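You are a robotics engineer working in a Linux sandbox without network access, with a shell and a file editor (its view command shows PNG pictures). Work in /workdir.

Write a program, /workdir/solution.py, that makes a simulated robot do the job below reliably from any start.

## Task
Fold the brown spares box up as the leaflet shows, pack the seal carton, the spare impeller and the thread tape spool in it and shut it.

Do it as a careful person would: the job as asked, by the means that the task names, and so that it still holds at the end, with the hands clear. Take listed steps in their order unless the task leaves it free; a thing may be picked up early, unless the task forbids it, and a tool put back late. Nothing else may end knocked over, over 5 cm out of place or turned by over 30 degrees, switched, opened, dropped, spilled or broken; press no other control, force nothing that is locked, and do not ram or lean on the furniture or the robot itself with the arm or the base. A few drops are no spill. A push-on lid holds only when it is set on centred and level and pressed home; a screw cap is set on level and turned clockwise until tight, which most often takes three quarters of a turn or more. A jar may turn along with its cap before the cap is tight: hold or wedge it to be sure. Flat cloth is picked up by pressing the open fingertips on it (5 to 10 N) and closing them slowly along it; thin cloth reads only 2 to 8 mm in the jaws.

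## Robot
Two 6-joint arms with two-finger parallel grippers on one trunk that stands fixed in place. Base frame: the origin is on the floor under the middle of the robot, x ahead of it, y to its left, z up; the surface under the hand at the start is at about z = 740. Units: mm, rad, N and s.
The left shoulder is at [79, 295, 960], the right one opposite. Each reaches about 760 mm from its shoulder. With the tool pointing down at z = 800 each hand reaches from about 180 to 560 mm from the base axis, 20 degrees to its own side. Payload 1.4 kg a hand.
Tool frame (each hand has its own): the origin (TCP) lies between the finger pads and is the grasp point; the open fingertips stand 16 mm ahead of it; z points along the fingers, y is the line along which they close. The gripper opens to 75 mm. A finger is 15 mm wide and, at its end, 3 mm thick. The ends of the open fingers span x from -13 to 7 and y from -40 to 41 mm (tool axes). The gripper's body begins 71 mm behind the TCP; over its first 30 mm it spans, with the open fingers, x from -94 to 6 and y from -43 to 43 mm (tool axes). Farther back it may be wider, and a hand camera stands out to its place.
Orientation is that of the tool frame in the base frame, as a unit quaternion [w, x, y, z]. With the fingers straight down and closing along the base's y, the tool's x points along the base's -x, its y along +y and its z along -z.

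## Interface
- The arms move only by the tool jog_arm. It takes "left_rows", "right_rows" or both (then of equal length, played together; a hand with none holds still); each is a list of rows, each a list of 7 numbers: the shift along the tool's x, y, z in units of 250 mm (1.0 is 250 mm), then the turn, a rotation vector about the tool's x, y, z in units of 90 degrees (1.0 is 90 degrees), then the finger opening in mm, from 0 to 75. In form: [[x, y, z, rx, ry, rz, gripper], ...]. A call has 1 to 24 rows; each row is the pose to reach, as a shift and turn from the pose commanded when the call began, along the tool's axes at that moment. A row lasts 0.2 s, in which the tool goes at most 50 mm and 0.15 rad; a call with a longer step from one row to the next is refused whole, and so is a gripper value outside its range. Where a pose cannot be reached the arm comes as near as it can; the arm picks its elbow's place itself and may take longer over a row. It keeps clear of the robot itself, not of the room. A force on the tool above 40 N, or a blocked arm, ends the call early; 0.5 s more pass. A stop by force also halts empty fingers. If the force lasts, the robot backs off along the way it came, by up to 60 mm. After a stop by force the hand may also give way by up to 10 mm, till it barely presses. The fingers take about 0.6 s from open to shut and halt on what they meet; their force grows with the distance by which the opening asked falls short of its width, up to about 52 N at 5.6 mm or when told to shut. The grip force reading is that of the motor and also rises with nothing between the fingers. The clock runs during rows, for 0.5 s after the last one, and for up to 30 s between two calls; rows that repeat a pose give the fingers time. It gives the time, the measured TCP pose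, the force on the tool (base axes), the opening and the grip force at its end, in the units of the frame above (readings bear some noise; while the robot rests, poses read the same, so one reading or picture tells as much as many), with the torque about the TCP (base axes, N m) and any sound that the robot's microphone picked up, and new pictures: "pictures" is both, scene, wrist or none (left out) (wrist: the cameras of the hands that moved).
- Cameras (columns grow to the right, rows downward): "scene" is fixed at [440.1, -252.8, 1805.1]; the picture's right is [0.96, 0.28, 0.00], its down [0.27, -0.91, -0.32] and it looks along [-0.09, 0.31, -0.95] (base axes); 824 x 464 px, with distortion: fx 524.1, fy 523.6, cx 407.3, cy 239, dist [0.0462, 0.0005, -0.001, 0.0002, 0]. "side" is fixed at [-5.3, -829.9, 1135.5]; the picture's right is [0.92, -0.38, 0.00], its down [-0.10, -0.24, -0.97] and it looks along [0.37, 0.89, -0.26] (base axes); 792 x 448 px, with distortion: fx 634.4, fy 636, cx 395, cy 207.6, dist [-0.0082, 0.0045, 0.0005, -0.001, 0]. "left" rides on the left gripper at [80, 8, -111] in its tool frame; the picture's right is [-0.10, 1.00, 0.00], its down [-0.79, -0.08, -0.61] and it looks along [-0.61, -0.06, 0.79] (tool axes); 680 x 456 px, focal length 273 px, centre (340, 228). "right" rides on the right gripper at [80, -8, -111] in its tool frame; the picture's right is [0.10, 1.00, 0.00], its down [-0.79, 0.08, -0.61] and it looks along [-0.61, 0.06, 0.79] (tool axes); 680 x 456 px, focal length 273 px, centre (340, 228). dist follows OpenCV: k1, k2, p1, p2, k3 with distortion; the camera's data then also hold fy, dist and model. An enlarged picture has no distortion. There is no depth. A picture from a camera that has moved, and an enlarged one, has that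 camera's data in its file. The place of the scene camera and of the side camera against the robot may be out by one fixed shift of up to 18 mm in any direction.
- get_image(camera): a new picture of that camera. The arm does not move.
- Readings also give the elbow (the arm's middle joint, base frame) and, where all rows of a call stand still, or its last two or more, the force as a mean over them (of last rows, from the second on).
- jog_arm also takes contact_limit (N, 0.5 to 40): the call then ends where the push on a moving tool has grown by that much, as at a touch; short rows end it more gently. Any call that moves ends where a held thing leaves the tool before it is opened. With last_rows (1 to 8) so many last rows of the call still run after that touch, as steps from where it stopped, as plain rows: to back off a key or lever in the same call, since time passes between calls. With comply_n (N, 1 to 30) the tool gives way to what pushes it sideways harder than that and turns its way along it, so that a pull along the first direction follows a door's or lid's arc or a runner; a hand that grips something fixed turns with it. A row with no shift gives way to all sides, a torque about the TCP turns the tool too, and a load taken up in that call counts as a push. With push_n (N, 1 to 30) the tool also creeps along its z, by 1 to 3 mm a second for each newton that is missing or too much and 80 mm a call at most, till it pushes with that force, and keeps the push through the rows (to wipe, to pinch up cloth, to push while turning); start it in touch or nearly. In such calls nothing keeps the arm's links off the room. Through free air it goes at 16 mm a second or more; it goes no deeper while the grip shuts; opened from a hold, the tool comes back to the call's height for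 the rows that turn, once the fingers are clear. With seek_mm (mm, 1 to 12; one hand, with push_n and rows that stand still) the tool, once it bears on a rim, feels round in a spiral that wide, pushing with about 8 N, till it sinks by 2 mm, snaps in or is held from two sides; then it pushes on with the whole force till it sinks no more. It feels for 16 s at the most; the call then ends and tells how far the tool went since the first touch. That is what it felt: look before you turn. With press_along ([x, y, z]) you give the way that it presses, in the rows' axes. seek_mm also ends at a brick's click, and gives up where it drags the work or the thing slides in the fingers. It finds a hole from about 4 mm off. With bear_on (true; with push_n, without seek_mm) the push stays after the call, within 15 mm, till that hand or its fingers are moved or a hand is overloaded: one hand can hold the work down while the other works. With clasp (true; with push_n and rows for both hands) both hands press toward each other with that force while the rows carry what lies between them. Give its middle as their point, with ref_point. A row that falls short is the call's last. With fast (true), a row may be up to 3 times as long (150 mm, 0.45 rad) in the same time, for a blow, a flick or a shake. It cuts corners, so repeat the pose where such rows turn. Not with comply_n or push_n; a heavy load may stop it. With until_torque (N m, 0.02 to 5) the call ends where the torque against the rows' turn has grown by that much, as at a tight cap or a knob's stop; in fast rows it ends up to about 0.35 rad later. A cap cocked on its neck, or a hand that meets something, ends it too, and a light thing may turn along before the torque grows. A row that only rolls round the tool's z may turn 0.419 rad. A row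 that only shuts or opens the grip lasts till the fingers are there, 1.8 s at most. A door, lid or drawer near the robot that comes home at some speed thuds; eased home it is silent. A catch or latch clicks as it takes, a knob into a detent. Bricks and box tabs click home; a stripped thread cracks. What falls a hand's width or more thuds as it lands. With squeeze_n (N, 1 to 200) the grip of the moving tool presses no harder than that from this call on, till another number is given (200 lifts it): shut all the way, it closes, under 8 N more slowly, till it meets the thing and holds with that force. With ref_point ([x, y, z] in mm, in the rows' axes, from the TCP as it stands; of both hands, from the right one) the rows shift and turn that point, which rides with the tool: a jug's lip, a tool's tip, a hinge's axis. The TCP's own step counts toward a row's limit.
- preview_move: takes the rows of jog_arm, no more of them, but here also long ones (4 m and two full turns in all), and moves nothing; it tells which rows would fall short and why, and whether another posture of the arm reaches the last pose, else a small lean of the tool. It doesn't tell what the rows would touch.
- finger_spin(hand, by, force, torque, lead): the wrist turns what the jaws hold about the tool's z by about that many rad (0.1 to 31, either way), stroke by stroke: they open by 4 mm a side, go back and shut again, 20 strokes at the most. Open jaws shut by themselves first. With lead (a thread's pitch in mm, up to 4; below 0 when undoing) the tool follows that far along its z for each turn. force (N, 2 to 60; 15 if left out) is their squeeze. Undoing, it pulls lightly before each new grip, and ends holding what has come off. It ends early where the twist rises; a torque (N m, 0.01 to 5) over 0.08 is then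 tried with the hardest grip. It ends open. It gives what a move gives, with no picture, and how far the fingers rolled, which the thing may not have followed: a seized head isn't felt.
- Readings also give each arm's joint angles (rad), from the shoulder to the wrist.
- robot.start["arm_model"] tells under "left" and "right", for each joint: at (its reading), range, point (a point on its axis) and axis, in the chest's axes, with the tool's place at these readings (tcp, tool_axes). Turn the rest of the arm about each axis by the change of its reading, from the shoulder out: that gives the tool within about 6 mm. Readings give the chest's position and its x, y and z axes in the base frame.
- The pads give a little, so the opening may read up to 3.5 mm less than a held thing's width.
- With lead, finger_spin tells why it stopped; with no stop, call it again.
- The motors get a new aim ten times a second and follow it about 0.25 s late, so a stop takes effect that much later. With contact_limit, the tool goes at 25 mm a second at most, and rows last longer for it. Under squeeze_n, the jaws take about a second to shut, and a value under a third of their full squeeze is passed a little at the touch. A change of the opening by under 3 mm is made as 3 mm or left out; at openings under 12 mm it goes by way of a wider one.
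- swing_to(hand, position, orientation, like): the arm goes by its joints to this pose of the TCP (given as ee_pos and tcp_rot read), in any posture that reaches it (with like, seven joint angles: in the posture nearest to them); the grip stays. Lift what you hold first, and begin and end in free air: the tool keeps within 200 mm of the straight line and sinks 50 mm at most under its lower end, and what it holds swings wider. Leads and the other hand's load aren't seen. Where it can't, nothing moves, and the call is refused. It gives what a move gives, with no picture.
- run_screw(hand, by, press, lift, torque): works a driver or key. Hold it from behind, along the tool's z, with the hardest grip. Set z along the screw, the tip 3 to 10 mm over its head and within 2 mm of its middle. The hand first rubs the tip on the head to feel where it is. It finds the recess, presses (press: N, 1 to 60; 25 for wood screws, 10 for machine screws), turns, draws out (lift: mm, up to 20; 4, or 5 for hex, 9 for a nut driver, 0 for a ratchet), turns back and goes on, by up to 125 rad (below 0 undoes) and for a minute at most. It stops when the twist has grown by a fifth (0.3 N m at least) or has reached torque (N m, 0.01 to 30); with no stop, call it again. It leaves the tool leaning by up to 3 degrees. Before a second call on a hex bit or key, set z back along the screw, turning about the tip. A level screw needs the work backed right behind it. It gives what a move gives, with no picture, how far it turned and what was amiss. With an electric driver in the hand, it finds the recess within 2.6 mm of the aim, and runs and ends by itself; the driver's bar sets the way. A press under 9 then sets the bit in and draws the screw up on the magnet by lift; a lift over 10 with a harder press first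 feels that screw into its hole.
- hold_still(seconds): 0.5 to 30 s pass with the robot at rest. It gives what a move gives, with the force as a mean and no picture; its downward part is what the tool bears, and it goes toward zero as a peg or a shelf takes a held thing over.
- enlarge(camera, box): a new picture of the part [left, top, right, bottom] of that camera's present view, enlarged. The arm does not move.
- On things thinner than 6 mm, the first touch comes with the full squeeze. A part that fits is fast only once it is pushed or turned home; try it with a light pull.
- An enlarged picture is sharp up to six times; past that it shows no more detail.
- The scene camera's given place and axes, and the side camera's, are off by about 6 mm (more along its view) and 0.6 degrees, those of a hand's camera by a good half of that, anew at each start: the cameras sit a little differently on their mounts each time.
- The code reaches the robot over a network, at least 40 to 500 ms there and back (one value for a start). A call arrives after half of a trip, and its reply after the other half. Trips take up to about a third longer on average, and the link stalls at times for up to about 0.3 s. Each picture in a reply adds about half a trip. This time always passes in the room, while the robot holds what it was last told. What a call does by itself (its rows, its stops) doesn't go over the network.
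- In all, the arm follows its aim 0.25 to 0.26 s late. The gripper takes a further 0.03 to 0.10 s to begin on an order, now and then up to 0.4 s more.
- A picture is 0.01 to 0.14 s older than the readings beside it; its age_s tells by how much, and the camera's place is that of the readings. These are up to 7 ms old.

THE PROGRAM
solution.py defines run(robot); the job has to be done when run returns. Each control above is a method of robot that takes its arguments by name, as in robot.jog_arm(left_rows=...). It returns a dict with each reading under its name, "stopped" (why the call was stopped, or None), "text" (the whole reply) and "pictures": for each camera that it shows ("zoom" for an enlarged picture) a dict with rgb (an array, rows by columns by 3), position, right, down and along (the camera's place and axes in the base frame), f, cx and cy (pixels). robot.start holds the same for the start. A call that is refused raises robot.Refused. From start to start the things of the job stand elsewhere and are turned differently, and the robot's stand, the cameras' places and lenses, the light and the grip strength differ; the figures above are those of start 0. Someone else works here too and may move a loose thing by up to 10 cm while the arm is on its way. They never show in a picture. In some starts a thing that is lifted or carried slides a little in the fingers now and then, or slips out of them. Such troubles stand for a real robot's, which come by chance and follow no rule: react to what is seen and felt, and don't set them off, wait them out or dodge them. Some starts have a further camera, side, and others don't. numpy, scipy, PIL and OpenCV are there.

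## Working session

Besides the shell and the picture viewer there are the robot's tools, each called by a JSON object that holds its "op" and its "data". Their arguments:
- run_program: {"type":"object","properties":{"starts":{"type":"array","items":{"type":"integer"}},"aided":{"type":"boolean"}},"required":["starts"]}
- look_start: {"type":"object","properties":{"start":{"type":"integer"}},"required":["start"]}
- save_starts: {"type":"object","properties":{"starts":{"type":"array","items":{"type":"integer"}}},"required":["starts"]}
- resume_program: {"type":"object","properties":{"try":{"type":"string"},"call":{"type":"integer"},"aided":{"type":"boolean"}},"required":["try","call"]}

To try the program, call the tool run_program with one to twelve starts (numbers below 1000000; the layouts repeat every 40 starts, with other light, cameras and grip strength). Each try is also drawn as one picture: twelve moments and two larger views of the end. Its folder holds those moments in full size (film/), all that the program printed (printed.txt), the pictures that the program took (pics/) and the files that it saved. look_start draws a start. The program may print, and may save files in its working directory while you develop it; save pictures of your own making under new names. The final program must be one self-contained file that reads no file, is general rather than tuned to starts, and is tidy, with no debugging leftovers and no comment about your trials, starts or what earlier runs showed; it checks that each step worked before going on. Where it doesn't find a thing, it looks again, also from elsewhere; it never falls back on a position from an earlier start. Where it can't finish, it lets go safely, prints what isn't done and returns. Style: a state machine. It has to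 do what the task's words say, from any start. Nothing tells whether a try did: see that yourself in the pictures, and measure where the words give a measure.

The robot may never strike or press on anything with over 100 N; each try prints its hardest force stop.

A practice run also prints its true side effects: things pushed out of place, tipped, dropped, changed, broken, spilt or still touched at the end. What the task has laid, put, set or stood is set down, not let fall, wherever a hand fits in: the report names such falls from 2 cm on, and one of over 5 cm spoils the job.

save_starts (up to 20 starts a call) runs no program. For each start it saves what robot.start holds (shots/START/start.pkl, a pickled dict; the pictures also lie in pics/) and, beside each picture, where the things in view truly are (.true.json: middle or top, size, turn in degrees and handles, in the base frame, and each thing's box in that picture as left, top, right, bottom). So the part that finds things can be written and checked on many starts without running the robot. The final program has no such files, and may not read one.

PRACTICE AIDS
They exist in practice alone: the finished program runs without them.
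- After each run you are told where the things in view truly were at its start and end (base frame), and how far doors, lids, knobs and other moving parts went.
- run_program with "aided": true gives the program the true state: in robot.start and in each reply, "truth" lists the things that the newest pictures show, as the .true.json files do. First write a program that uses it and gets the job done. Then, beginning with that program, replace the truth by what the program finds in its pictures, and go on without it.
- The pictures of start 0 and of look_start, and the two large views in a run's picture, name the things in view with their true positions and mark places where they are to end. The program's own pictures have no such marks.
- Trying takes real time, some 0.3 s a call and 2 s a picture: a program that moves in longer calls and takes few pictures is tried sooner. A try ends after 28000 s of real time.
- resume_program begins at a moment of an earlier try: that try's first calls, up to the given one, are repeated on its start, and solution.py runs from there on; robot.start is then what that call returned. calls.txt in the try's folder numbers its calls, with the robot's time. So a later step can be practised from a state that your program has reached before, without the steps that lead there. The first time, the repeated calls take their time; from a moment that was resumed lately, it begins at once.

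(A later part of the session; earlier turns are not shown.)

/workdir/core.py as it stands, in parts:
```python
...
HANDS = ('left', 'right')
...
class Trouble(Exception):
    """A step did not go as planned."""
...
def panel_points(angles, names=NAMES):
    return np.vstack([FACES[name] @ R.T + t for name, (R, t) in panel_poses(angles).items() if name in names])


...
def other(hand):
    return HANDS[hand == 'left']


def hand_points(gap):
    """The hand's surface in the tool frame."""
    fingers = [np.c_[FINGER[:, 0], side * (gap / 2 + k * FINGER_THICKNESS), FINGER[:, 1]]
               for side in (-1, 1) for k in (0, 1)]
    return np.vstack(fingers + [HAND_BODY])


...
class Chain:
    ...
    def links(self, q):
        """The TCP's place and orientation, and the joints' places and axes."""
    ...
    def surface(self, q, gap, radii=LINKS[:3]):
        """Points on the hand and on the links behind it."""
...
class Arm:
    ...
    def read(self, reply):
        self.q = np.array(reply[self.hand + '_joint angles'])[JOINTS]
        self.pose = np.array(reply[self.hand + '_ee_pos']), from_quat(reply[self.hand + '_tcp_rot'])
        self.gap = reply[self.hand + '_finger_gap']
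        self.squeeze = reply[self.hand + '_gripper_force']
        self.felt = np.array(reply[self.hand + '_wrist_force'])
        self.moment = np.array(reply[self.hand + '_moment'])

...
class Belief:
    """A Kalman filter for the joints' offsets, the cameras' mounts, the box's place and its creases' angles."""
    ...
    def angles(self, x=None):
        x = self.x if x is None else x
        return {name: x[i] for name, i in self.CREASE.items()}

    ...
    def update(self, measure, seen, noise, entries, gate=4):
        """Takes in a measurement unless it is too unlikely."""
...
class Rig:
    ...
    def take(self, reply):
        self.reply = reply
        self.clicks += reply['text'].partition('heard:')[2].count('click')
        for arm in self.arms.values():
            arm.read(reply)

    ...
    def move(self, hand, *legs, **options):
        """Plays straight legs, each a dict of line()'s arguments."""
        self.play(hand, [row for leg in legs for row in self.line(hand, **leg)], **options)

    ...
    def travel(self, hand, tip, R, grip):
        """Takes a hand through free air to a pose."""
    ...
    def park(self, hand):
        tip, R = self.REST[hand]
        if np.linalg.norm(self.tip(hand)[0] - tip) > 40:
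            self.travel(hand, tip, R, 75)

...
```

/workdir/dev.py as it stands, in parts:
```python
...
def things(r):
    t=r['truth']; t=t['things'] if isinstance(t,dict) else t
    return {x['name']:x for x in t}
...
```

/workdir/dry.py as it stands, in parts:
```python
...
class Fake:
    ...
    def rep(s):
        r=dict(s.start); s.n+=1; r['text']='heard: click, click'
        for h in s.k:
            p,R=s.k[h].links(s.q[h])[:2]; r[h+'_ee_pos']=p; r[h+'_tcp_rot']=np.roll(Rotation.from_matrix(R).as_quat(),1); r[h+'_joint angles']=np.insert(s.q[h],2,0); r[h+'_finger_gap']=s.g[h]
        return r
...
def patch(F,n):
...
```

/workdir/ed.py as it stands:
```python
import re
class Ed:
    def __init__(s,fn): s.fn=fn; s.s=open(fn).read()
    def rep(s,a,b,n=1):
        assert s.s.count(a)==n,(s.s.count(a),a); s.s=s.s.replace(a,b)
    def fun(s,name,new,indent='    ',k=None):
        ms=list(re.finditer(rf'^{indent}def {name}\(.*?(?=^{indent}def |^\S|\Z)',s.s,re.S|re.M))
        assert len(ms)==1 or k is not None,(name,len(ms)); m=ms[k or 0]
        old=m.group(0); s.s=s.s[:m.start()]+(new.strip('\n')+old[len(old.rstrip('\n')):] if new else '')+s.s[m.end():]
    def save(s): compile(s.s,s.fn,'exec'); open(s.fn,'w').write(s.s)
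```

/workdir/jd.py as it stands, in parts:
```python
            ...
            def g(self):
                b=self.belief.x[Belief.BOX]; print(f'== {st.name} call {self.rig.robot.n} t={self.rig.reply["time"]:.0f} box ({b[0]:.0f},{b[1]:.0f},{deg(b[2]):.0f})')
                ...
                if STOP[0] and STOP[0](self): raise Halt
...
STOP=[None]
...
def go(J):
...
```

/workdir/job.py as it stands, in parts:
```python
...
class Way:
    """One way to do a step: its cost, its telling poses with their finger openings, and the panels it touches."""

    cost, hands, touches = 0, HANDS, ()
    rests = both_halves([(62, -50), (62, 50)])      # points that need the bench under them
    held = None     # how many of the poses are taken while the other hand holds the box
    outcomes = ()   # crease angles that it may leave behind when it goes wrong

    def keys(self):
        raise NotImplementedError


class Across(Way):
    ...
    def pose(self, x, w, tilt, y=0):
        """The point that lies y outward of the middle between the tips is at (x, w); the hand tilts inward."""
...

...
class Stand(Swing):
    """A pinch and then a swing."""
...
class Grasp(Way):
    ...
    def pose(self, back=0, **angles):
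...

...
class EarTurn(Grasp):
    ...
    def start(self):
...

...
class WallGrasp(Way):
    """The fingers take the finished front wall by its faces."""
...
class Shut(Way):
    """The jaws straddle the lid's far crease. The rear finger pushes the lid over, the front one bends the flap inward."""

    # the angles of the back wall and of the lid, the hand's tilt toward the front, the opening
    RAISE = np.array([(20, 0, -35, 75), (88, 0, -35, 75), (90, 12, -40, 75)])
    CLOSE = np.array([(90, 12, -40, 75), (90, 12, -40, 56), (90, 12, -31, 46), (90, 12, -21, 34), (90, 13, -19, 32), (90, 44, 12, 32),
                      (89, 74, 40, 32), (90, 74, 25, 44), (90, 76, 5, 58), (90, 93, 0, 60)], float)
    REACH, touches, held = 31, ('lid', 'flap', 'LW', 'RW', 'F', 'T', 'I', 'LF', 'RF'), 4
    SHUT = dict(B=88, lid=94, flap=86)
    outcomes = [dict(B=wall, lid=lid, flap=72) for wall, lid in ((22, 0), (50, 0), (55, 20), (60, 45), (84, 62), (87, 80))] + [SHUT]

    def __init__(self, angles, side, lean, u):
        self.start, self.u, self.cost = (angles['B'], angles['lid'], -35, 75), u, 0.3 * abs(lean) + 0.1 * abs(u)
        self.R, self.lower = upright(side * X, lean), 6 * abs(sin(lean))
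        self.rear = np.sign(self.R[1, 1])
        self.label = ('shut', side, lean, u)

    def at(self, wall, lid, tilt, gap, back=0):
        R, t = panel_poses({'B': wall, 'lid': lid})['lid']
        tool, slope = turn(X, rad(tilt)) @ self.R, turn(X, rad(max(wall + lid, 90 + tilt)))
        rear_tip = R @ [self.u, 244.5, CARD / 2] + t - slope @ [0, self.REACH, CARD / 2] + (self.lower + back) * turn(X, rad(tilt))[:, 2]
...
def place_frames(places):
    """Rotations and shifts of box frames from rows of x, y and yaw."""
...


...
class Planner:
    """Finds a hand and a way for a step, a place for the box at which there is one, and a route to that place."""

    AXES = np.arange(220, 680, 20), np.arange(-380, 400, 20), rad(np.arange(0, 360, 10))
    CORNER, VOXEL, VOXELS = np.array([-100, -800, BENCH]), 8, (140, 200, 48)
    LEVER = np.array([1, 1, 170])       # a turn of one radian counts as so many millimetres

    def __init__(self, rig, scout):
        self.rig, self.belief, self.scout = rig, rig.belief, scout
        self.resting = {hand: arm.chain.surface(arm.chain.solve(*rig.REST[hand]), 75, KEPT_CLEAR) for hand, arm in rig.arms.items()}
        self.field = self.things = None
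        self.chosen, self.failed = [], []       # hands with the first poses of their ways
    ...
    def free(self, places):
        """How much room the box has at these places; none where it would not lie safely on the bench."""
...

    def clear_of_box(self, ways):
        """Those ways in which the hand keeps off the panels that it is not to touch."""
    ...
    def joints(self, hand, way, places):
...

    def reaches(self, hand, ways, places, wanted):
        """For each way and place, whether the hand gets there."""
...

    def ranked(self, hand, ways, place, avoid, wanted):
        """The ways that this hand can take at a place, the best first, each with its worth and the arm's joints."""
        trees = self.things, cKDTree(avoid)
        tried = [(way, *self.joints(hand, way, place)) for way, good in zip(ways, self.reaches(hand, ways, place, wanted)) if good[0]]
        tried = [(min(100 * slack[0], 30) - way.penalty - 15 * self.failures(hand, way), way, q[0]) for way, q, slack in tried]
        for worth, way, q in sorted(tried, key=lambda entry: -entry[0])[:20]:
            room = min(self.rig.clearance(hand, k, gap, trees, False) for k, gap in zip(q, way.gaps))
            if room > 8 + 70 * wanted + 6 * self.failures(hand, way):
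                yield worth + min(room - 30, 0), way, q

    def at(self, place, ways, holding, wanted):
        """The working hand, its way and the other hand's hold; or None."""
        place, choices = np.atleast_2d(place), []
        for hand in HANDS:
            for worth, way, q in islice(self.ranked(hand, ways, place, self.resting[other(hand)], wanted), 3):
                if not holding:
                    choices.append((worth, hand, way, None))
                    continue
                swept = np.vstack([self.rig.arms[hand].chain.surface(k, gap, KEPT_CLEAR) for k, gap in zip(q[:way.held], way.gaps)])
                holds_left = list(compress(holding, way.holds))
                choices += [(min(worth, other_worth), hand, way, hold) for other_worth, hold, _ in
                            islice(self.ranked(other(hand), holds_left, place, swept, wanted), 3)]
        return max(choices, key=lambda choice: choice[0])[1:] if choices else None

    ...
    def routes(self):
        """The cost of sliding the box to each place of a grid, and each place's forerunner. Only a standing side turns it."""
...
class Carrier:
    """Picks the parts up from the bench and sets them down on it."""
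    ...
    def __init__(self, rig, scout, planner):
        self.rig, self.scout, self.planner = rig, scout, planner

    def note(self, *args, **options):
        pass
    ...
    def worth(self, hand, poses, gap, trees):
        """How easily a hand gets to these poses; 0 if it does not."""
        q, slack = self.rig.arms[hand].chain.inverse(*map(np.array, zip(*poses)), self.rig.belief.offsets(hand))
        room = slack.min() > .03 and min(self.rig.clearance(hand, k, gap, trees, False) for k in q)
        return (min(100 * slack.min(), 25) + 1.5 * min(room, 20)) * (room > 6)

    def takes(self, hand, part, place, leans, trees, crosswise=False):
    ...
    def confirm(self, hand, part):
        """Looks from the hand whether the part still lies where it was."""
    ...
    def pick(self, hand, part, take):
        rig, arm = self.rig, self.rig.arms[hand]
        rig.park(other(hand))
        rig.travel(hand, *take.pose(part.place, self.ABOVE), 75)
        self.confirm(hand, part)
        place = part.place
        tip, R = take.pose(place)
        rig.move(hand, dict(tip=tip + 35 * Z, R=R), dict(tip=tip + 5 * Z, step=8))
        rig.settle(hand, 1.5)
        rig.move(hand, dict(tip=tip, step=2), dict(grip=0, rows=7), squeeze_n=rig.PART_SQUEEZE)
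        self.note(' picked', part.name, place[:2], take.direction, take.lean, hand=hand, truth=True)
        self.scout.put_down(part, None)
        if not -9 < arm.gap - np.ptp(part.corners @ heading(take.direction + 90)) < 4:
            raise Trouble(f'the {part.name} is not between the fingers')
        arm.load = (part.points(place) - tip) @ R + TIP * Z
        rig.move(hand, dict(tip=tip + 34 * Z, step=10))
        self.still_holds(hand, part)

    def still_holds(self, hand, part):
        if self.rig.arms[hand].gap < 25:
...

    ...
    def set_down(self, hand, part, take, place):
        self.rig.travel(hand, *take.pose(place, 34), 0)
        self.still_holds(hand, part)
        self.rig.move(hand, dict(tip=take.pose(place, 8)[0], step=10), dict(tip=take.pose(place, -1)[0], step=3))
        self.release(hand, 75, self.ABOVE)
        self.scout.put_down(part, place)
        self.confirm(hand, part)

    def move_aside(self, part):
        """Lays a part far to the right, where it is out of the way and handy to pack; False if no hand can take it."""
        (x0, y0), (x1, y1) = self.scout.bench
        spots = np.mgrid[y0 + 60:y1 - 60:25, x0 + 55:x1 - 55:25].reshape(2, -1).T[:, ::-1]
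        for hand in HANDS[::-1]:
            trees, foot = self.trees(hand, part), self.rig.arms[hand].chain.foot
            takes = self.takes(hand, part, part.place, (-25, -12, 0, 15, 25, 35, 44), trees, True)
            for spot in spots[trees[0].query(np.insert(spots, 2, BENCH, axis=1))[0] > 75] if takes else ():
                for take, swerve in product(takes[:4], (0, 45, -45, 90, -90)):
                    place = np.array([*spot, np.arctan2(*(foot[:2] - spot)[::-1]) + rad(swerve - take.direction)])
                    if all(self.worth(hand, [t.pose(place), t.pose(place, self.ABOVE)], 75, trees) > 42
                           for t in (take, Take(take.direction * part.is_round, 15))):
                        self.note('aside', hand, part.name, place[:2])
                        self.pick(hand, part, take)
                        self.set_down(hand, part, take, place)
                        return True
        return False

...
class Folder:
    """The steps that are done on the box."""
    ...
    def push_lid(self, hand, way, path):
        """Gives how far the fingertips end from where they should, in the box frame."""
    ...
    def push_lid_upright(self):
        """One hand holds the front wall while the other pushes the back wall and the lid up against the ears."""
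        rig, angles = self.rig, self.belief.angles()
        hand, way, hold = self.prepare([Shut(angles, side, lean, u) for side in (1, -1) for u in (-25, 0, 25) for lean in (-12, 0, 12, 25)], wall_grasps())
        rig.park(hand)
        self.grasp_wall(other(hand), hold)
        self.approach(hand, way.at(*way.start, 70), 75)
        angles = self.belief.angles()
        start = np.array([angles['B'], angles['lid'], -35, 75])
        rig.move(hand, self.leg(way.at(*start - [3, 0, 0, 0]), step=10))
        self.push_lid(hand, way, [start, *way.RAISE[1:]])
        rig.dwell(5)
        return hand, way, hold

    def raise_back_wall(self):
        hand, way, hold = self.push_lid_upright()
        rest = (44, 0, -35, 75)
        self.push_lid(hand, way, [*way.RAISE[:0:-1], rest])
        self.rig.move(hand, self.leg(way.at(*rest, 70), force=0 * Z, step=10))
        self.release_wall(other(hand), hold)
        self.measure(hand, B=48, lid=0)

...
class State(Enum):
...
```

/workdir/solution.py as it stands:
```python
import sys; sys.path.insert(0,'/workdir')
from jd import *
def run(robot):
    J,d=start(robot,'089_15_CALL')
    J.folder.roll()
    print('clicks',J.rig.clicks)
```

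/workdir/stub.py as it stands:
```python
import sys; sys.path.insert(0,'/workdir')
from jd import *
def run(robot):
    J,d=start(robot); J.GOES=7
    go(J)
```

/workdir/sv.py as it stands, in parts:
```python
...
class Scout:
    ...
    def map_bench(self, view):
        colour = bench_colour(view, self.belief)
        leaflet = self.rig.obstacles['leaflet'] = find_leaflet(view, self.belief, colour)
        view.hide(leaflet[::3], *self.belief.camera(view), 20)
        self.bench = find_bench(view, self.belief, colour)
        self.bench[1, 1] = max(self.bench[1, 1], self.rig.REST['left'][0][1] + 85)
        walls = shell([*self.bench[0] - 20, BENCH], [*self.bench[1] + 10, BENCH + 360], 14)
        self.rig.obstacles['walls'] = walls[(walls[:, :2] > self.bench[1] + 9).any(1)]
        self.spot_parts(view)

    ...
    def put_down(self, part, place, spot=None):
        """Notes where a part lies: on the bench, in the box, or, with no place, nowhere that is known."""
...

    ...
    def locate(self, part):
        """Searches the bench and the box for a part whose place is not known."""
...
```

```bash
cd /workdir && cat > e1.py <<'EOF'
from ed import Ed
e=Ed('job.py')
# --- the lid against the holding arm; a lid that already has a set
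e.rep('''    outcomes = ()   # crease angles that it may leave behind when it goes wrong
''','''    outcomes = ()   # crease angles that it may leave behind when it goes wrong
    raised = np.zeros((0, 3))       # points of the panels that it moves toward the holding arm
''')
e.rep('''        self.rear = np.sign(self.R[1, 1])
''','''        self.rear = np.sign(self.R[1, 1])
        self.raised = panel_points({**angles, 'B': 90, 'lid': 14}, self.touches[:4])
        slack = np.clip(.85 * angles['lid'] - 3, 0, 42) * np.array([-1, 1, 0, 0])       # a lid that is bent already keeps the wall back
        self.RAISE, self.CLOSE = self.RAISE + slack, self.CLOSE + slack * (np.arange(len(self.CLOSE)) < 5)[:, None]
        self.CLOSE[5, 1:3] += np.clip(angles['lid'] - 26, 0, 22)
''')
e.rep("RAISE = np.array([(20, 0, -35, 75), (88, 0, -35, 75), (90, 12, -40, 75)])","RAISE = np.array([(88, 0, -35, 75), (90, 12, -40, 75)])")
e.rep("self.push_lid(hand, way, [start, *way.RAISE[1:]])\n","if self.push_lid(hand, way, [start, *way.RAISE])[1] > 6:\n            raise Trouble('something keeps the lid from coming upright')\n")
e.rep("[*way.RAISE[:0:-1], rest]","[*way.RAISE[::-1], rest]")
e.rep('''    def ranked(self, hand, ways, place, avoid, wanted):
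        """The ways that this hand can take at a place, the best first, each with its worth and the arm's joints."""
        trees = self.things, cKDTree(avoid)
''','''    def ranked(self, hand, ways, place, trees, wanted):
        """The ways that this hand can take at a place, the best first, each with its worth and the arm's joints."""
''')
e.rep('''        for hand in HANDS:
            for worth, way, q in islice(self.ranked(hand, ways, place, self.resting[other(hand)], wanted), 3):
''','''        (R,), (t,) = place_frames(place)
        for hand in HANDS:
            for worth, way, q in islice(self.ranked(hand, ways, place, (self.things, cKDTree(self.resting[other(hand)])), wanted), 3):
''')
e.rep('''                holds_left = list(compress(holding, way.holds))
                choices += [(min(worth, other_worth), hand, way, hold) for other_worth, hold, _ in
                            islice(self.ranked(other(hand), holds_left, place, swept, wanted), 3)]
''','''                things = cKDTree(np.vstack([self.things.data, way.raised @ R.T + t])) if len(way.raised) else self.things
                fitting = self.ranked(other(hand), list(compress(holding, way.holds)), place, (things, cKDTree(swept)), wanted)
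                choices += [(min(worth, other_worth), hand, way, hold) for other_worth, hold, _ in islice(fitting, 3)]
''')
# --- carrier
e.rep('''        self.rig, self.scout, self.planner = rig, scout, planner
''','''        self.rig, self.scout, self.planner = rig, scout, planner
        self.failed = []        # hands with the poses at which they did not get or set down a part
''')
e.rep('''        return (min(100 * slack.min(), 25) + 1.5 * min(room, 20)) * (room > 6)
''','''        (tip, R), *_ = poses
        failures = sum(hand == h and np.linalg.norm(tip - t) < 25 and np.trace(R.T @ turned) > 2.8 for h, t, turned in self.failed)
        return (min(100 * slack.min(), 25) + 1.5 * min(room, 20)) * (room > 6) / (1 + failures)
''')
e.rep('''        rig.park(other(hand))
        rig.travel(hand, *take.pose(part.place, self.ABOVE), 75)
''','''        rig.park(other(hand))
        self.failed.append((hand, *take.pose(part.place)))      # until it has worked
        rig.travel(hand, *take.pose(part.place, self.ABOVE), 75)
''')
e.rep('''        rig.move(hand, dict(tip=tip + 34 * Z, step=10))
        self.still_holds(hand, part)
''','''        rig.move(hand, dict(tip=tip + 34 * Z, step=10))
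        self.still_holds(hand, part)
        self.failed.pop()
''')
e.rep('''        (x0, y0), (x1, y1) = self.scout.bench
        spots = np.mgrid[y0 + 60:y1 - 60:25, x0 + 55:x1 - 55:25].reshape(2, -1).T[:, ::-1]
''','''        for each in self.scout.parts:
            self.scout.locate(each)
        (x0, y0), (x1, y1) = self.scout.bench
        spots = np.mgrid[y0 + 100:y1 - 100:25, max(x0 + 70, 260):x1 - 55:25].reshape(2, -1).T[:, ::-1]
''')
e.rep('''        self.rig.travel(hand, *take.pose(place, 34), 0)
''','''        self.failed.append((hand, *take.pose(place)))
        self.rig.travel(hand, *take.pose(place, 34), 0)
''')
e.rep('''        self.scout.put_down(part, place)
        self.confirm(hand, part)
''','''        self.scout.put_down(part, place)
        self.confirm(hand, part)
        self.failed.pop()
''')
e.save()
EOF
python e1.py && cat dry.py | head -70
```

```text
"""python dry.py layout [v]: whole job with a fake robot (no vision, no physics)"""
import sys,pickle,json,runpy,os,io,contextlib,glob,time
from jd import *
class Fake:
    class Refused(Exception): pass
    def __init__(s,n):
        s.start=pickle.load(open(f'/workdir/shots/{n}/start.pkl','rb')); s.start['stopped']=None; s.T={}
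        for fn in glob.glob(f'/workdir/shots/{n}/pics/*.true.json'): s.T.update({t['name']:t for t in json.load(open(fn))['things']})
        s.k={h:Chain(s.start,h) for h in HANDS}; s.q={h:s.k[h].q0.copy() for h in s.k}; s.cmd={h:s.k[h].links(s.q[h])[:2] for h in s.k}; s.g={h:75 for h in s.k}; s.n=0; s.least=8; s.sq=200
    def rep(s):
        r=dict(s.start); s.n+=1; r['text']='heard: click, click'
        for h in s.k:
            p,R=s.k[h].links(s.q[h])[:2]; r[h+'_ee_pos']=p; r[h+'_tcp_rot']=np.roll(Rotation.from_matrix(R).as_quat(),1); r[h+'_joint angles']=np.insert(s.q[h],2,0); r[h+'_finger_gap']=s.g[h]
        return r
    def jog_arm(s,**k):
        for h in s.k:
            p0,R0=s.cmd[h]; prev=np.zeros(7)
            for r in k.get(h+'_rows',[]):
                r=np.array(r)
                assert np.linalg.norm(r[:3]-prev[:3])*250<50 and np.linalg.norm(log_rot(exp_rot(r[3:6]*np.pi/2)@exp_rot(prev[3:6]*np.pi/2).T))<.15, ('step',h,r-prev)
                prev=r; s.cmd[h]=p,R=(p0+R0@r[:3]*250,R0@exp_rot(r[3:6]*np.pi/2)); q=s.k[h].solve(p+16*R[:,2],R,-.03)
                if q is None: raise Trouble(f'FAKE reach {h} {p}')
                s.q[h]=q; s.sq=k.get('squeeze_n',getattr(s,'sq',200)) if 1 else 0; s.g[h]=max(r[6],s.least)+12*(s.__dict__['sq']<9.5)
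        return s.rep()
    def __getattr__(s,n): return lambda **k: s.rep()
def patch(F,n):
    Rig.glance=Rig.overview=lambda *a:None; Belief.explain=lambda *a:1; Folder.has_card=lambda *a:True; Rig.settle=lambda *a:None
    def survey(s):
        r=s.rig; b=F.T['brown spares box']; r.belief.x[Belief.BOX]=[*b['centre'][:2],rad(b['yaw'])]
        v=r.view(F.start['pictures']['scene'],'scene')
        for h in HANDS: r.park(h)
        s.map_bench(v); e,L=pickle.load(open('/workdir/state/env.pkl','rb'))[n]; s.bench[:,0]=e,e+620
        for p in s.parts: t=F.T[p.name]; s.put_down(p,np.array([*t['centre'][:2],rad(t['yaw']-90)]))
        for h in HANDS: list(islice(s.box_views(h),1)) or print('no viewpoint',h); r.park(h)
    Scout.survey=survey
    def spot(s,view):
        for p in s.parts:
            if p.spot is not None: p.place=np.zeros(3)
            if p.place is None and hasattr(p,'pulled'): s.put_down(p,p.pulled); del p.pulled
        return s.parts
    Scout.spot_parts=spot
    pick,rel,pull=getattr(Carrier,'_o',None) or (Carrier.pick,Carrier.release,Carrier.pull); Carrier._o=pick,rel,pull
    def p2(s,h,part,take): F.least=np.ptp(part.corners@heading(take.direction+90)); pick(s,h,part,take)
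    def r2(s,*a): F.least=8; rel(s,*a)
    def u2(s,part): part.pulled=part.place+80*unit([*(60,-300)-part.place[:2],0]); pull(s,part)
    Carrier.pick,Carrier.release,Carrier.pull=p2,r2,u2
def one(n,verbose=False):
    F=Fake(n); patch(F,n); f=io.StringIO(); t=time.time(); log=[]
    J,d=start(F,aided=False); J.GOES=8
    def note(*a,**k):
        if a[0]=='plan': log.append(a[2][0].split()[-1][:4]+'.'+a[1][0])
        if a[0]=='slide': log.append(f'>{"S" if a[2][0]=="hold" else ""}({a[3][0]:.0f},{a[3][1]:.0f},{a[4]%360:.0f})')
        if a[0] in('aside',' pulled'): log.append(a[0].strip().upper())
        print(*a)
    Folder.note=Carrier.note=staticmethod(note); STOP[0]=lambda J:J.state is State.RECOVER
    with contextlib.redirect_stdout(sys.stdout if verbose else f): go(J)
    return f"{n} {' '.join(log)} {[l for l in f.getvalue().splitlines() if l.startswith(('While','Not','no '))]} {F.n}c {time.time()-t:.0f}s"
if __name__=='__main__':
    if 'v' in sys.argv: print(one(int(sys.argv[1]),True))
    else:
        from multiprocessing import Pool
        with Pool(2,maxtasksperchild=1) as p:
            for l in p.imap(one,map(int,sys.argv[1:])): print(l,flush=True)
```

```bash
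cd /workdir
time python dry.py 8 18 25 11 15 16 17 30 31 22 2>&1 | cut -c1-330
```

```text
8 R.l ASIDE ASIDE ASIDE >(320,80,28) R.l >(420,-120,98) L.r >(400,-60,18) RB.l >(320,40,358) LB.l I.l RF.r >(320,40,8) LF.r F.r flap.l >(400,-40,28) RW.l >(520,-140,88) LW.r >(360,40,28) >(360,100,8) RW.l ['While raising the back wall: there is no place at which the hands reach the box.'] 344c 42s
18 ASIDE ASIDE >S(460,80,356) L.r >(400,80,26) R.l >(440,80,56) L.l >(440,100,36) RB.l >(440,100,16) LB.l I.r LF.r >(400,60,346) RF.r >(400,0,6) F.r flap.l >(400,-40,26) RW.l >(600,20,56) LW.l >(400,180,26) RW.l ASIDE ['While raising the back wall: there is no place at which the hands reach the box.'] 349c 55s
25 >S(300,280,337) R.l >(340,380,327) R.l ASIDE ASIDE ASIDE ['While standing the sides up: there is no place at which the hands reach the box.'] 82c 9s
11 >S(280,240,359) R.l >(340,200,29) R.l >(380,200,59) L.l RB.l >(400,220,29) LB.l I.l >(400,200,29) LF.r >(280,140,359) RF.r >(400,320,79) >(360,300,139) >(320,280,159) F.l >(300,300,179) flap.l >(420,240,149) LW.r >(500,240,89) RW.l >(420,260,39) RW.l ASIDE ASIDE ASIDE ['While raising the back wall: there is no place at which 
15 R.l >(420,40,44) L.l >(440,40,34) RB.l >(460,80,14) LB.l I.r LF.r >(400,60,344) RF.r >(380,60,24) F.r RW.l >(380,60,4) flap.l >(540,60,54) LW.l >(400,200,34) RW.l ASIDE ASIDE ASIDE ['While raising the back wall: there is no place at which the hands reach the box.'] 316c 74s
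16 >S(440,140,351) L.r >(440,160,331) L.r >(380,240,291) R.l >(400,240,311) LB.l >(400,240,321) RB.l >(420,240,321) I.l >(380,200,271) RF.r >(380,240,231) LF.l >(400,260,211) F.l flap.r >(400,240,151) LW.r >(520,240,91) RW.l >(420,280,41) RW.l ASIDE ASIDE ASIDE ['While raising the back wall: there is no place at which the hands 
17 >S(480,160,6) L.l >(480,180,36) L.l >(440,140,56) R.l >(420,200,26) RB.l LB.l I.l >(420,180,26) LF.r >(460,180,116) RF.l >(420,240,166) F.l flap.l >(420,240,146) LW.r >(560,240,86) RW.l >(420,300,46) RW.l ASIDE ASIDE ['While raising the back wall: there is no place at which the hands reach the box.'] 325c 61s
30 R.l >(460,180,224) L.l >(440,220,264) R.l >(480,260,304) LB.l >(440,260,344) RB.l >(460,260,344) I.l >(540,120,14) >(540,40,14) LF.r >(540,280,134) RF.l >(560,300,164) >(500,280,184) F.l >(480,300,184) flap.l >(520,360,124) LW.l >(600,360,84) RW.l >(440,240,14) RW.l ASIDE ASIDE ['While raising the back wall: there is no place
31 L.l >(500,120,74) R.l >(480,100,34) RB.l >(480,100,14) LB.l I.r LF.r >(520,100,114) RF.l >(500,200,164) >(500,200,174) F.l flap.r >(480,160,144) LW.r >(600,160,84) RW.l >(440,220,14) RW.l ASIDE ASIDE ['While raising the back wall: there is no place at which the hands reach the box.'] 315c 57s
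22 R.l >(360,120,43) >(380,160,63) L.l >(380,180,53) RB.l >(400,220,33) LB.l I.l >(380,200,33) LF.r >(300,120,3) RF.r >(320,80,23) F.r >(360,80,13) flap.l >(380,20,23) RW.l >(500,160,93) LW.l >(400,200,33) RW.l ASIDE ASIDE ASIDE ['While raising the back wall: there is no place at which the hands reach the box.'] 329c 74s
real	5m22.934s
user	9m0.367s
sys	0m29.825s
```

```bash
cd /workdir && cat > t18.py <<'EOF'
from dry import *
import re,ast
for run in ['087_3','087_4','087_5','087_6','087_7','088_9','088_10','088_12','088_13','089_11','089_14']:
    L=open(f'runs/{run[:3]}_start{run[4:]}/log.txt').read()
    m=re.search(r"== SHUT call (\d+)[^=]*?plan (\w+) (\('shut'[^)]*\)) (\('wall'[^)]*\))",L,re.S)
    if not m: continue
    n=int(run[4:]); F=Fake(n); J,d=start(F,f'{run}_{m[1]}',aided=False)
    sl=re.findall(r"slide \w+ \([^)]*\) \[([^]]*)\] (\S+)",m[0])
    rig=J.rig; P=J.folder.planner; ang=J.belief.angles()
    if sl: J.belief.x[Belief.BOX]=[*map(float,sl[-1][0].split()),rad(float(sl[-1][1]))]
    place=J.belief.x[Belief.BOX][None]; hand=other(m[2]); h=WallGrasp(*ast.literal_eval(m[4])[1:]); P.clear_of_box([h])
    qh=P.joints(hand,h,place)[0][0][1]; c=rig.arms[hand].chain; R,t=J.belief.box()
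    tree=cKDTree(panel_points({**ang,'B':90,'lid':12},('lid','flap','LW','RW'))@R.T+t); S=c.surface(qh,10,LINKS); k=len(hand_points(10))
    pts=c.links(qh)[2]; seg=[tree.query(np.linspace(a,b,20))[0].min().round() for a,b in zip(pts[::-1],pts[-2::-1])][:3]
    print(run,m[3],m[4],'hand',tree.query(S[:k])[0].min().round(),'links',tree.query(S[k:])[0].min().round(),'axis',seg,((pts[3:]-t)@R).round().tolist(),round(ang['flap']))
EOF
python t18.py 2>&1 | sed 's/np.float64//g' | tail -25
```

```text
(no output)
```

```bash
cd /workdir && sed -i 's/call (\\d+)\[^=\]\*?plan/call (\\d+) t=[^=]*?plan/' t18.py && python t18.py 2>&1 | sed 's/np.float64//g' | tail -25
```

```text
087_3 ('shut', -1, 25, 25) ('wall', 0, -1, 44) hand 17.0 links 19.0 axis [(52.0), (58.0), (133.0)] [[-131.0, -90.0, 258.0], [-70.0, -44.0, 224.0], [-70.0, -63.0, 174.0]] 72
087_5 ('shut', -1, 25, 25) ('wall', -45, -1, 33) hand 17.0 links 29.0 axis [(57.0), (63.0), (144.0)] [[-128.0, -85.0, 282.0], [-82.0, -37.0, 231.0], [-88.0, -63.0, 185.0]] 73
087_6 ('shut', -1, 25, 25) ('wall', -45, -1, 33) hand 19.0 links 25.0 axis [(59.0), (66.0), (144.0)] [[-138.0, -82.0, 280.0], [-78.0, -45.0, 234.0], [-88.0, -63.0, 185.0]] 70
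087_7 ('shut', -1, 25, 25) ('wall', -45, -1, 33) hand 17.0 links 28.0 axis [(56.0), (62.0), (144.0)] [[-128.0, -85.0, 283.0], [-83.0, -36.0, 231.0], [-88.0, -63.0, 185.0]] 73
088_9 ('shut', -1, 25, 25) ('wall', -45, -1, 33) hand 17.0 links 30.0 axis [(58.0), (64.0), (145.0)] [[-132.0, -84.0, 281.0], [-81.0, -40.0, 232.0], [-88.0, -63.0, 185.0]] 73
088_10 ('shut', -1, 25, 0) ('wall', 0, -1, -15) hand 26.0 links 25.0 axis [(52.0), (56.0), (112.0)] [[96.0, -54.0, 276.0], [111.0, -30.0, 197.0], [81.0, -63.0, 169.0]] 74
088_12 ('shut', -1, 25, 25) ('wall', -45, -1, 33) hand 17.0 links 27.0 axis [(60.0), (70.0), (145.0)] [[-140.0, -80.0, 279.0], [-77.0, -47.0, 235.0], [-88.0, -63.0, 185.0]] 74
088_13 ('shut', -1, 12, 25) ('wall', 0, -1, 44) hand 16.0 links 17.0 axis [(50.0), (56.0), (134.0)] [[-125.0, -92.0, 261.0], [-72.0, -41.0, 222.0], [-70.0, -63.0, 174.0]] 74
089_11 ('shut', -1, 12, 0) ('wall', 0, 1, -15) hand 26.0 links 4.0 axis [(34.0), (34.0), (116.0)] [[-91.0, -68.0, 277.0], [-80.0, -25.0, 205.0], [-81.0, -63.0, 169.0]] 71
089_14 ('shut', -1, 25, 25) ('wall', -45, -1, 33) hand 18.0 links 27.0 axis [(59.0), (67.0), (144.0)] [[-137.0, -82.0, 280.0], [-78.0, -44.0, 234.0], [-88.0, -63.0, 185.0]] 71
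```

```bash
cd /workdir && cat > e1.py <<'EOF'
from ed import Ed
e=Ed('job.py')
e.rep("'B': 90, 'lid': 14}","'B': 90, 'lid': 12}")
e.rep("    raised = np.zeros((0, 3))       #","    raised = [(0, 0, 1e4)]      #")
e.rep('''    def ranked(self, hand, ways, place, trees, wanted):
        """The ways that this hand can take at a place, the best first, each with its worth and the arm's joints."""
''','''    def ranked(self, hand, ways, place, avoid, wanted):
        """The ways that this hand can take at a place, the best first, each with its worth and the arm's joints."""
        trees = self.things, cKDTree(avoid)
''')
e.rep("(self.things, cKDTree(self.resting[other(hand)])), wanted), 3):","self.resting[other(hand)], wanted), 3):")
e.rep('''                things = cKDTree(np.vstack([self.things.data, way.raised @ R.T + t])) if len(way.raised) else self.things
                fitting = self.ranked(other(hand), list(compress(holding, way.holds)), place, (things, cKDTree(swept)), wanted)
                choices += [(min(worth, other_worth), hand, way, hold) for other_worth, hold, _ in islice(fitting, 3)]
''','''                raised, holder = cKDTree(way.raised @ R.T + t), self.rig.arms[other(hand)].chain
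                fitting = ((min(worth, hold_worth), hand, way, hold)
                           for hold_worth, hold, k in self.ranked(other(hand), list(compress(holding, way.holds)), place, swept, wanted)
                           if raised.query(holder.surface(k[-1], 10), distance_upper_bound=20)[0].min() > 14)
                choices += islice(fitting, 3)
''')
e.save()
EOF
python e1.py; time python dry.py 8 11 25 17 2>&1 | cut -c1-430
```

```text
8 R.l ASIDE ASIDE ASIDE >(320,80,28) R.l >(420,-120,98) L.r >(400,-60,18) RB.l >(320,40,358) LB.l I.l RF.r >(320,40,8) LF.r F.r flap.l >(400,-40,28) RW.l >(520,-140,88) LW.r >(360,40,28) >(360,100,8) RW.l >(360,40,348) shut.l impe.r >(340,60,348) cart.r spoo.r shut.l [] 441c 31s
11 >S(280,240,359) R.l >(340,200,29) R.l >(380,200,59) L.l RB.l >(400,220,29) LB.l I.l >(400,200,29) LF.r >(280,140,359) RF.r >(400,320,79) >(360,300,139) >(320,280,159) F.l >(300,300,179) flap.l >(420,240,149) LW.r >(500,240,89) RW.l >(420,260,39) RW.l >(420,260,29) shut.l impe.l cart.l spoo.l shut.l [] 413c 27s
25 >S(300,280,337) R.l >(340,380,327) R.l ASIDE ASIDE ASIDE ['While standing the sides up: there is no place at which the hands reach the box.'] 82c 9s
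17 >S(480,160,6) L.l >(480,180,36) L.l >(440,140,56) R.l >(420,200,26) RB.l LB.l I.l >(420,180,26) LF.r >(460,180,116) RF.l >(420,240,166) F.l flap.l >(420,240,146) LW.r >(560,240,86) RW.l >(420,300,46) RW.l >(420,300,36) shut.l impe.l >(420,200,36) cart.r PULLED ASIDE >(420,80,36) spoo.r >(400,240,16) shut.l [] 432c 30s
real	1m1.648s
user	1m26.086s
sys	0m8.908s
```

```bash
cd /workdir && python dry.py 25 v 2>&1 | grep -v "^ \(seen\|pinched\|held\|picked\)" | cut -c1-150 | head -30; python - <<'EOF'
import pickle,json,glob
T={}
for fn in glob.glob('/workdir/shots/25/pics/*.true.json'): T.update({t['name']:t for t in json.load(open(fn))['things']})
for n,t in T.items():
    if 'box ' not in n: print(n,t['centre'],t['yaw'],t.get('size'))
print(pickle.load(open('/workdir/state/env.pkl','rb'))[25][0])
EOF
```

```text
== SURVEY call 0 t=0 box (0,0,0)
== SIDES call 11 t=0 box (368,178,-23)
slide left ('hold', 25, 90, 0) [300. 280.] -23.0
plan left ('R', -1, -12, 0, 104) None
pinched (-1, -12) R -6.0 1 0.9 0.01676600551288909 0.016766006348931845 0.016762465994798203 [np.float64(56.7), np.float64(56.7), np.float64(56.7), np
== SIDES call 39 t=0 box (300,280,-23)
slide left ('R', -1, 0) [340. 380.] 327.0
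plan left ('R', 1, 12, 0, 149) None
== SIDES call 54 t=0 box (340,380,-33)
aside right seal carton [ 269. -312.]
aside right spare impeller [ 394. -312.]
aside right thread tape spool [ 519. -312.]
While standing the sides up: there is no place at which the hands reach the box.
== RECOVER call 82 t=0 box (340,380,-33)
halted
25 >S(300,280,337) R.l >(340,380,327) R.l ASIDE ASIDE ASIDE [] 82c 8s
brown spares box [368.0, 178.0, 741.0] -23.0 [173.0, 133.0, 3.0]
seal carton [419.0, -62.0, 752.0] -112.0 [55.0, 40.0, 24.0]
spare impeller [338.0, -80.0, 751.0] 173.0 [52.0, 52.0, 22.0]
thread tape spool [380.0, -208.0, 749.0] -115.0 [54.0, 54.0, 18.0]
199.0
```

View /workdir/shots/25/pics/000_scene.png

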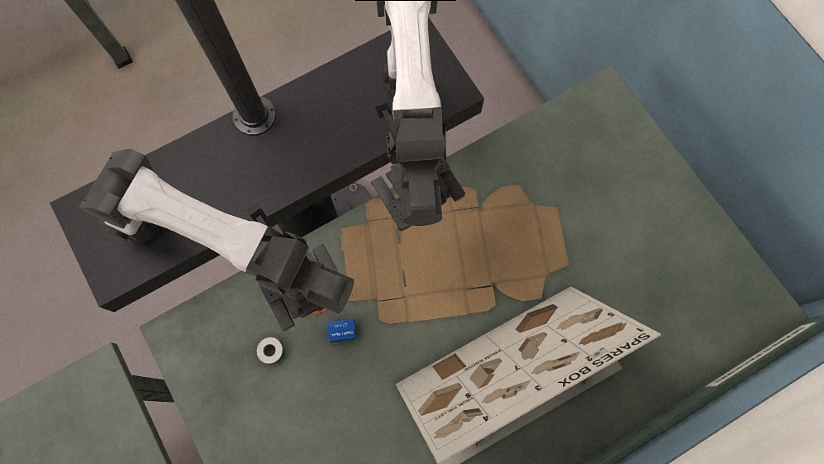

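```bash
cd /workdir && cat > t19.py <<'EOF'
from dry import *
n=25; F=Fake(n); patch(F,n); J,d=start(F,aided=False); J.GOES=8
Folder.note=Carrier.note=staticmethod(lambda *a,**k:None); STOP[0]=lambda J:J.state is State.RECOVER
with contextlib.redirect_stdout(io.StringIO()): go(J)
P=J.folder.planner; print(J.scout.bench, {k:(v.min(0).round(),v.max(0).round()) for k,v in J.rig.obstacles.items()}, {k:round(v) for k,v in J.belief.angles().items()})
cost,before=P.routes(); ok=np.isfinite(cost); g=P.grid; print('here',P.free(J.belief.x[Belief.BOX][None]),'reachable',ok.sum(),'free',(P.free(g)>16).sum())
for yaw in np.unique(g[:,2].round(3)):
    m=ok&(abs(g[:,2]-yaw)<.01); f=(P.free(g[abs(g[:,2]-yaw)<.01])>16).sum()
    if m.any(): print(round(deg(yaw)),m.sum(),f,g[m].min(0)[:2],g[m].max(0)[:2])
ways=P.clear_of_box([Stand('L',s,l,149) for s in(1,-1) for l in(-12,0,12,25,35)]); c=np.flatnonzero(P.free(g)>16)
for h in HANDS:
    good=P.reaches(h,ways,g[c],.09).any(0); print(h,good.sum(),(good&ok[c]).sum(),sorted(set(deg(g[c][good][:,2]).round().astype(int)%360)))
EOF
python t19.py 2>&1 | sed 's/np.int64//g; s/[()]//g' | tail -32
```

```text
[[ 199. -412.]
 [ 819.  780.]] {'leaflet': array[552., -32., 740.], array[ 760.,  395., 1005.], 'walls': array[ 164., -432.,  740.], array[ 814.,  790., 1100.], 'seal carton': array[ 240., -334.,  740.], array[ 298., -290.,  764.], 'spare impeller': array[ 368., -338.,  740.], array[ 420., -286.,  762.], 'thread tape spool': array[ 492., -339.,  740.], array[ 546., -285.,  758.]} {'R': 89, 'L': 0, 'RB': -11, 'RF': -11, 'LB': 0, 'LF': 0, 'F': 0, 'T': 0, 'I': 0, 'B': 0, 'lid': 0, 'flap': 0, 'RW': 0, 'LW': 0}
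here [66.] reachable 1118 free 1815
-33 67 67 [280. -60.] [420. 380.]
-23 107 107 [280. -80.] [440. 380.]
-13 139 139 [280. -80.] [440. 380.]
-3 202 202 [260. -80.] [460. 380.]
7 188 188 [280. -80.] [420. 380.]
17 154 154 [300. -80.] [460. 380.]
27 112 112 [320. -80.] [460. 380.]
37 64 64 [340. -80.] [460. 380.]
47 23 23 [ 360. -100.] [460. 300.]
57 11 11 [ 380. -100.] [460. -40.]
67 4 4 [ 400. -100.] [440. -80.]
77 2 3 [ 400. -120.] [ 400. -100.]
87 1 1 [ 400. -120.] [ 400. -120.]
307 1 1 [300. 380.] [300. 380.]
317 43 43 [ 280. -100.] [400. 380.]
left 108 0 [127, 137, 147, 157, 167, 177, 187, 197, 207, 217, 227]
right 19 0 [137, 147, 157, 277, 287]
```

```bash
cd /workdir && sed -i 's/np.arange(-380, 400, 20)/np.arange(-380, 580, 20)/' job.py && time python dry.py 25 18 2>&1 | cut -c1-430; grep -n "def find_bench" -A24 sv.py
```

```text
25 >S(300,280,337) R.l >(340,380,327) R.l >(420,440,307) L.l >(380,400,327) LB.l >(380,400,347) RB.l I.l >(360,220,27) LF.r >(380,500,47) >(420,520,87) >(420,400,147) RF.l >(380,340,177) F.l flap.l >(420,260,147) LW.r >(440,440,147) >(540,540,127) RW.l >(460,460,87) >(420,320,37) RW.l shut.l impe.l cart.l >(400,100,37) spoo.r >(380,260,37) shut.l [] 437c 33s
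18 >S(460,400,356) L.l >(400,400,326) R.l >(420,360,36) >(420,320,66) L.l >(420,320,26) >(420,340,6) LB.l RB.l I.l >(460,320,136) RF.l >(440,360,156) LF.l >(400,360,186) F.l >(400,380,186) flap.l >(460,460,136) LW.l >(560,440,86) RW.l >(420,320,46) RW.l >(420,320,36) shut.l impe.l cart.l >(420,80,36) spoo.r >(400,240,16) shut.l [] 423c 33s
19:def find_bench(view, belief, colour):
20-    """The least and the greatest x and y of the bench's free top."""
21-    xs, ys = np.arange(40, 800, 4.), np.arange(-800, 960, 4.)
22-    ground = np.stack(np.meshgrid(xs, ys, BENCH, indexing='ij'), -1)[:, :, 0]
23-    alike = (np.hypot(view.red - colour[0], view.blue - colour[1]) < .065) & (abs(view.light - colour[2]) < .6)
24-    evidence = np.where((view.card > 0) | (view.hidden > 0) & (view.hidden != view.BY_SHELF), 0, 2. * alike - 1)
25-    evidence = map_coordinates(evidence, view.pixels(ground, *belief.camera(view)).transpose(2, 0, 1)[::-1], order=0)
26-    front = np.argmax(np.cumsum(evidence[xs < 450][::-1, abs(ys - 50) < 400].mean(1))[::-1])
27-    length, rim = BENCH_SIZE[1] // 4, -np.ones(10)
28-    fit = np.convolve(np.minimum(evidence[front + 8:front + 110].mean(0), .1), np.r_[2 * rim, np.ones(length), 2 * rim], 'valid')
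29-    corner = np.array([xs[front], ys[np.argmax(fit) + len(rim)]])
30-    return np.array([corner, corner + BENCH_SIZE])
31-
32-
33-def find_leaflet(view, belief, colour):
34-    """Points on the leaflet, which leans back from its foot."""
35-    evidence = np.clip((view.light - colour[2] + 3 * (view.red - colour[0]) - .27) / .1, -1, 1) * (view.card < 0)
36-    rim = [(x, 192 * t, 265 * t) for x in (-232, 232) for t in np.linspace(0, 1, 12)] + [(x, -20, 0) for x in range(-210, 211, 14)]
37-    place = view.match(evidence, LEAFLET[::7], rim, np.array([640, 150, -np.pi / 2]), (200, 360, rad(48)), (20, 5), *belief.camera(view))
38-    return LEAFLET @ turn(Z, place[2]).T + [*place[:2], BENCH]
39-
40-
41-def circle(radius, height):
42-    return [(radius * np.cos(a), radius * np.sin(a), height) for a in np.arange(20) * np.pi / 10]
43-
real	0m33.492s
user	0m58.318s
sys	0m5.818s
```

```bash
cd /workdir && python - <<'EOF'
from ed import Ed
e=Ed('sv.py'); e.rep("max(self.bench[1, 1], self.rig","max(self.bench[1, 1] - 30, self.rig"); e.save()
EOF
cp stub.py solution.py
```

```text
(no output)
```

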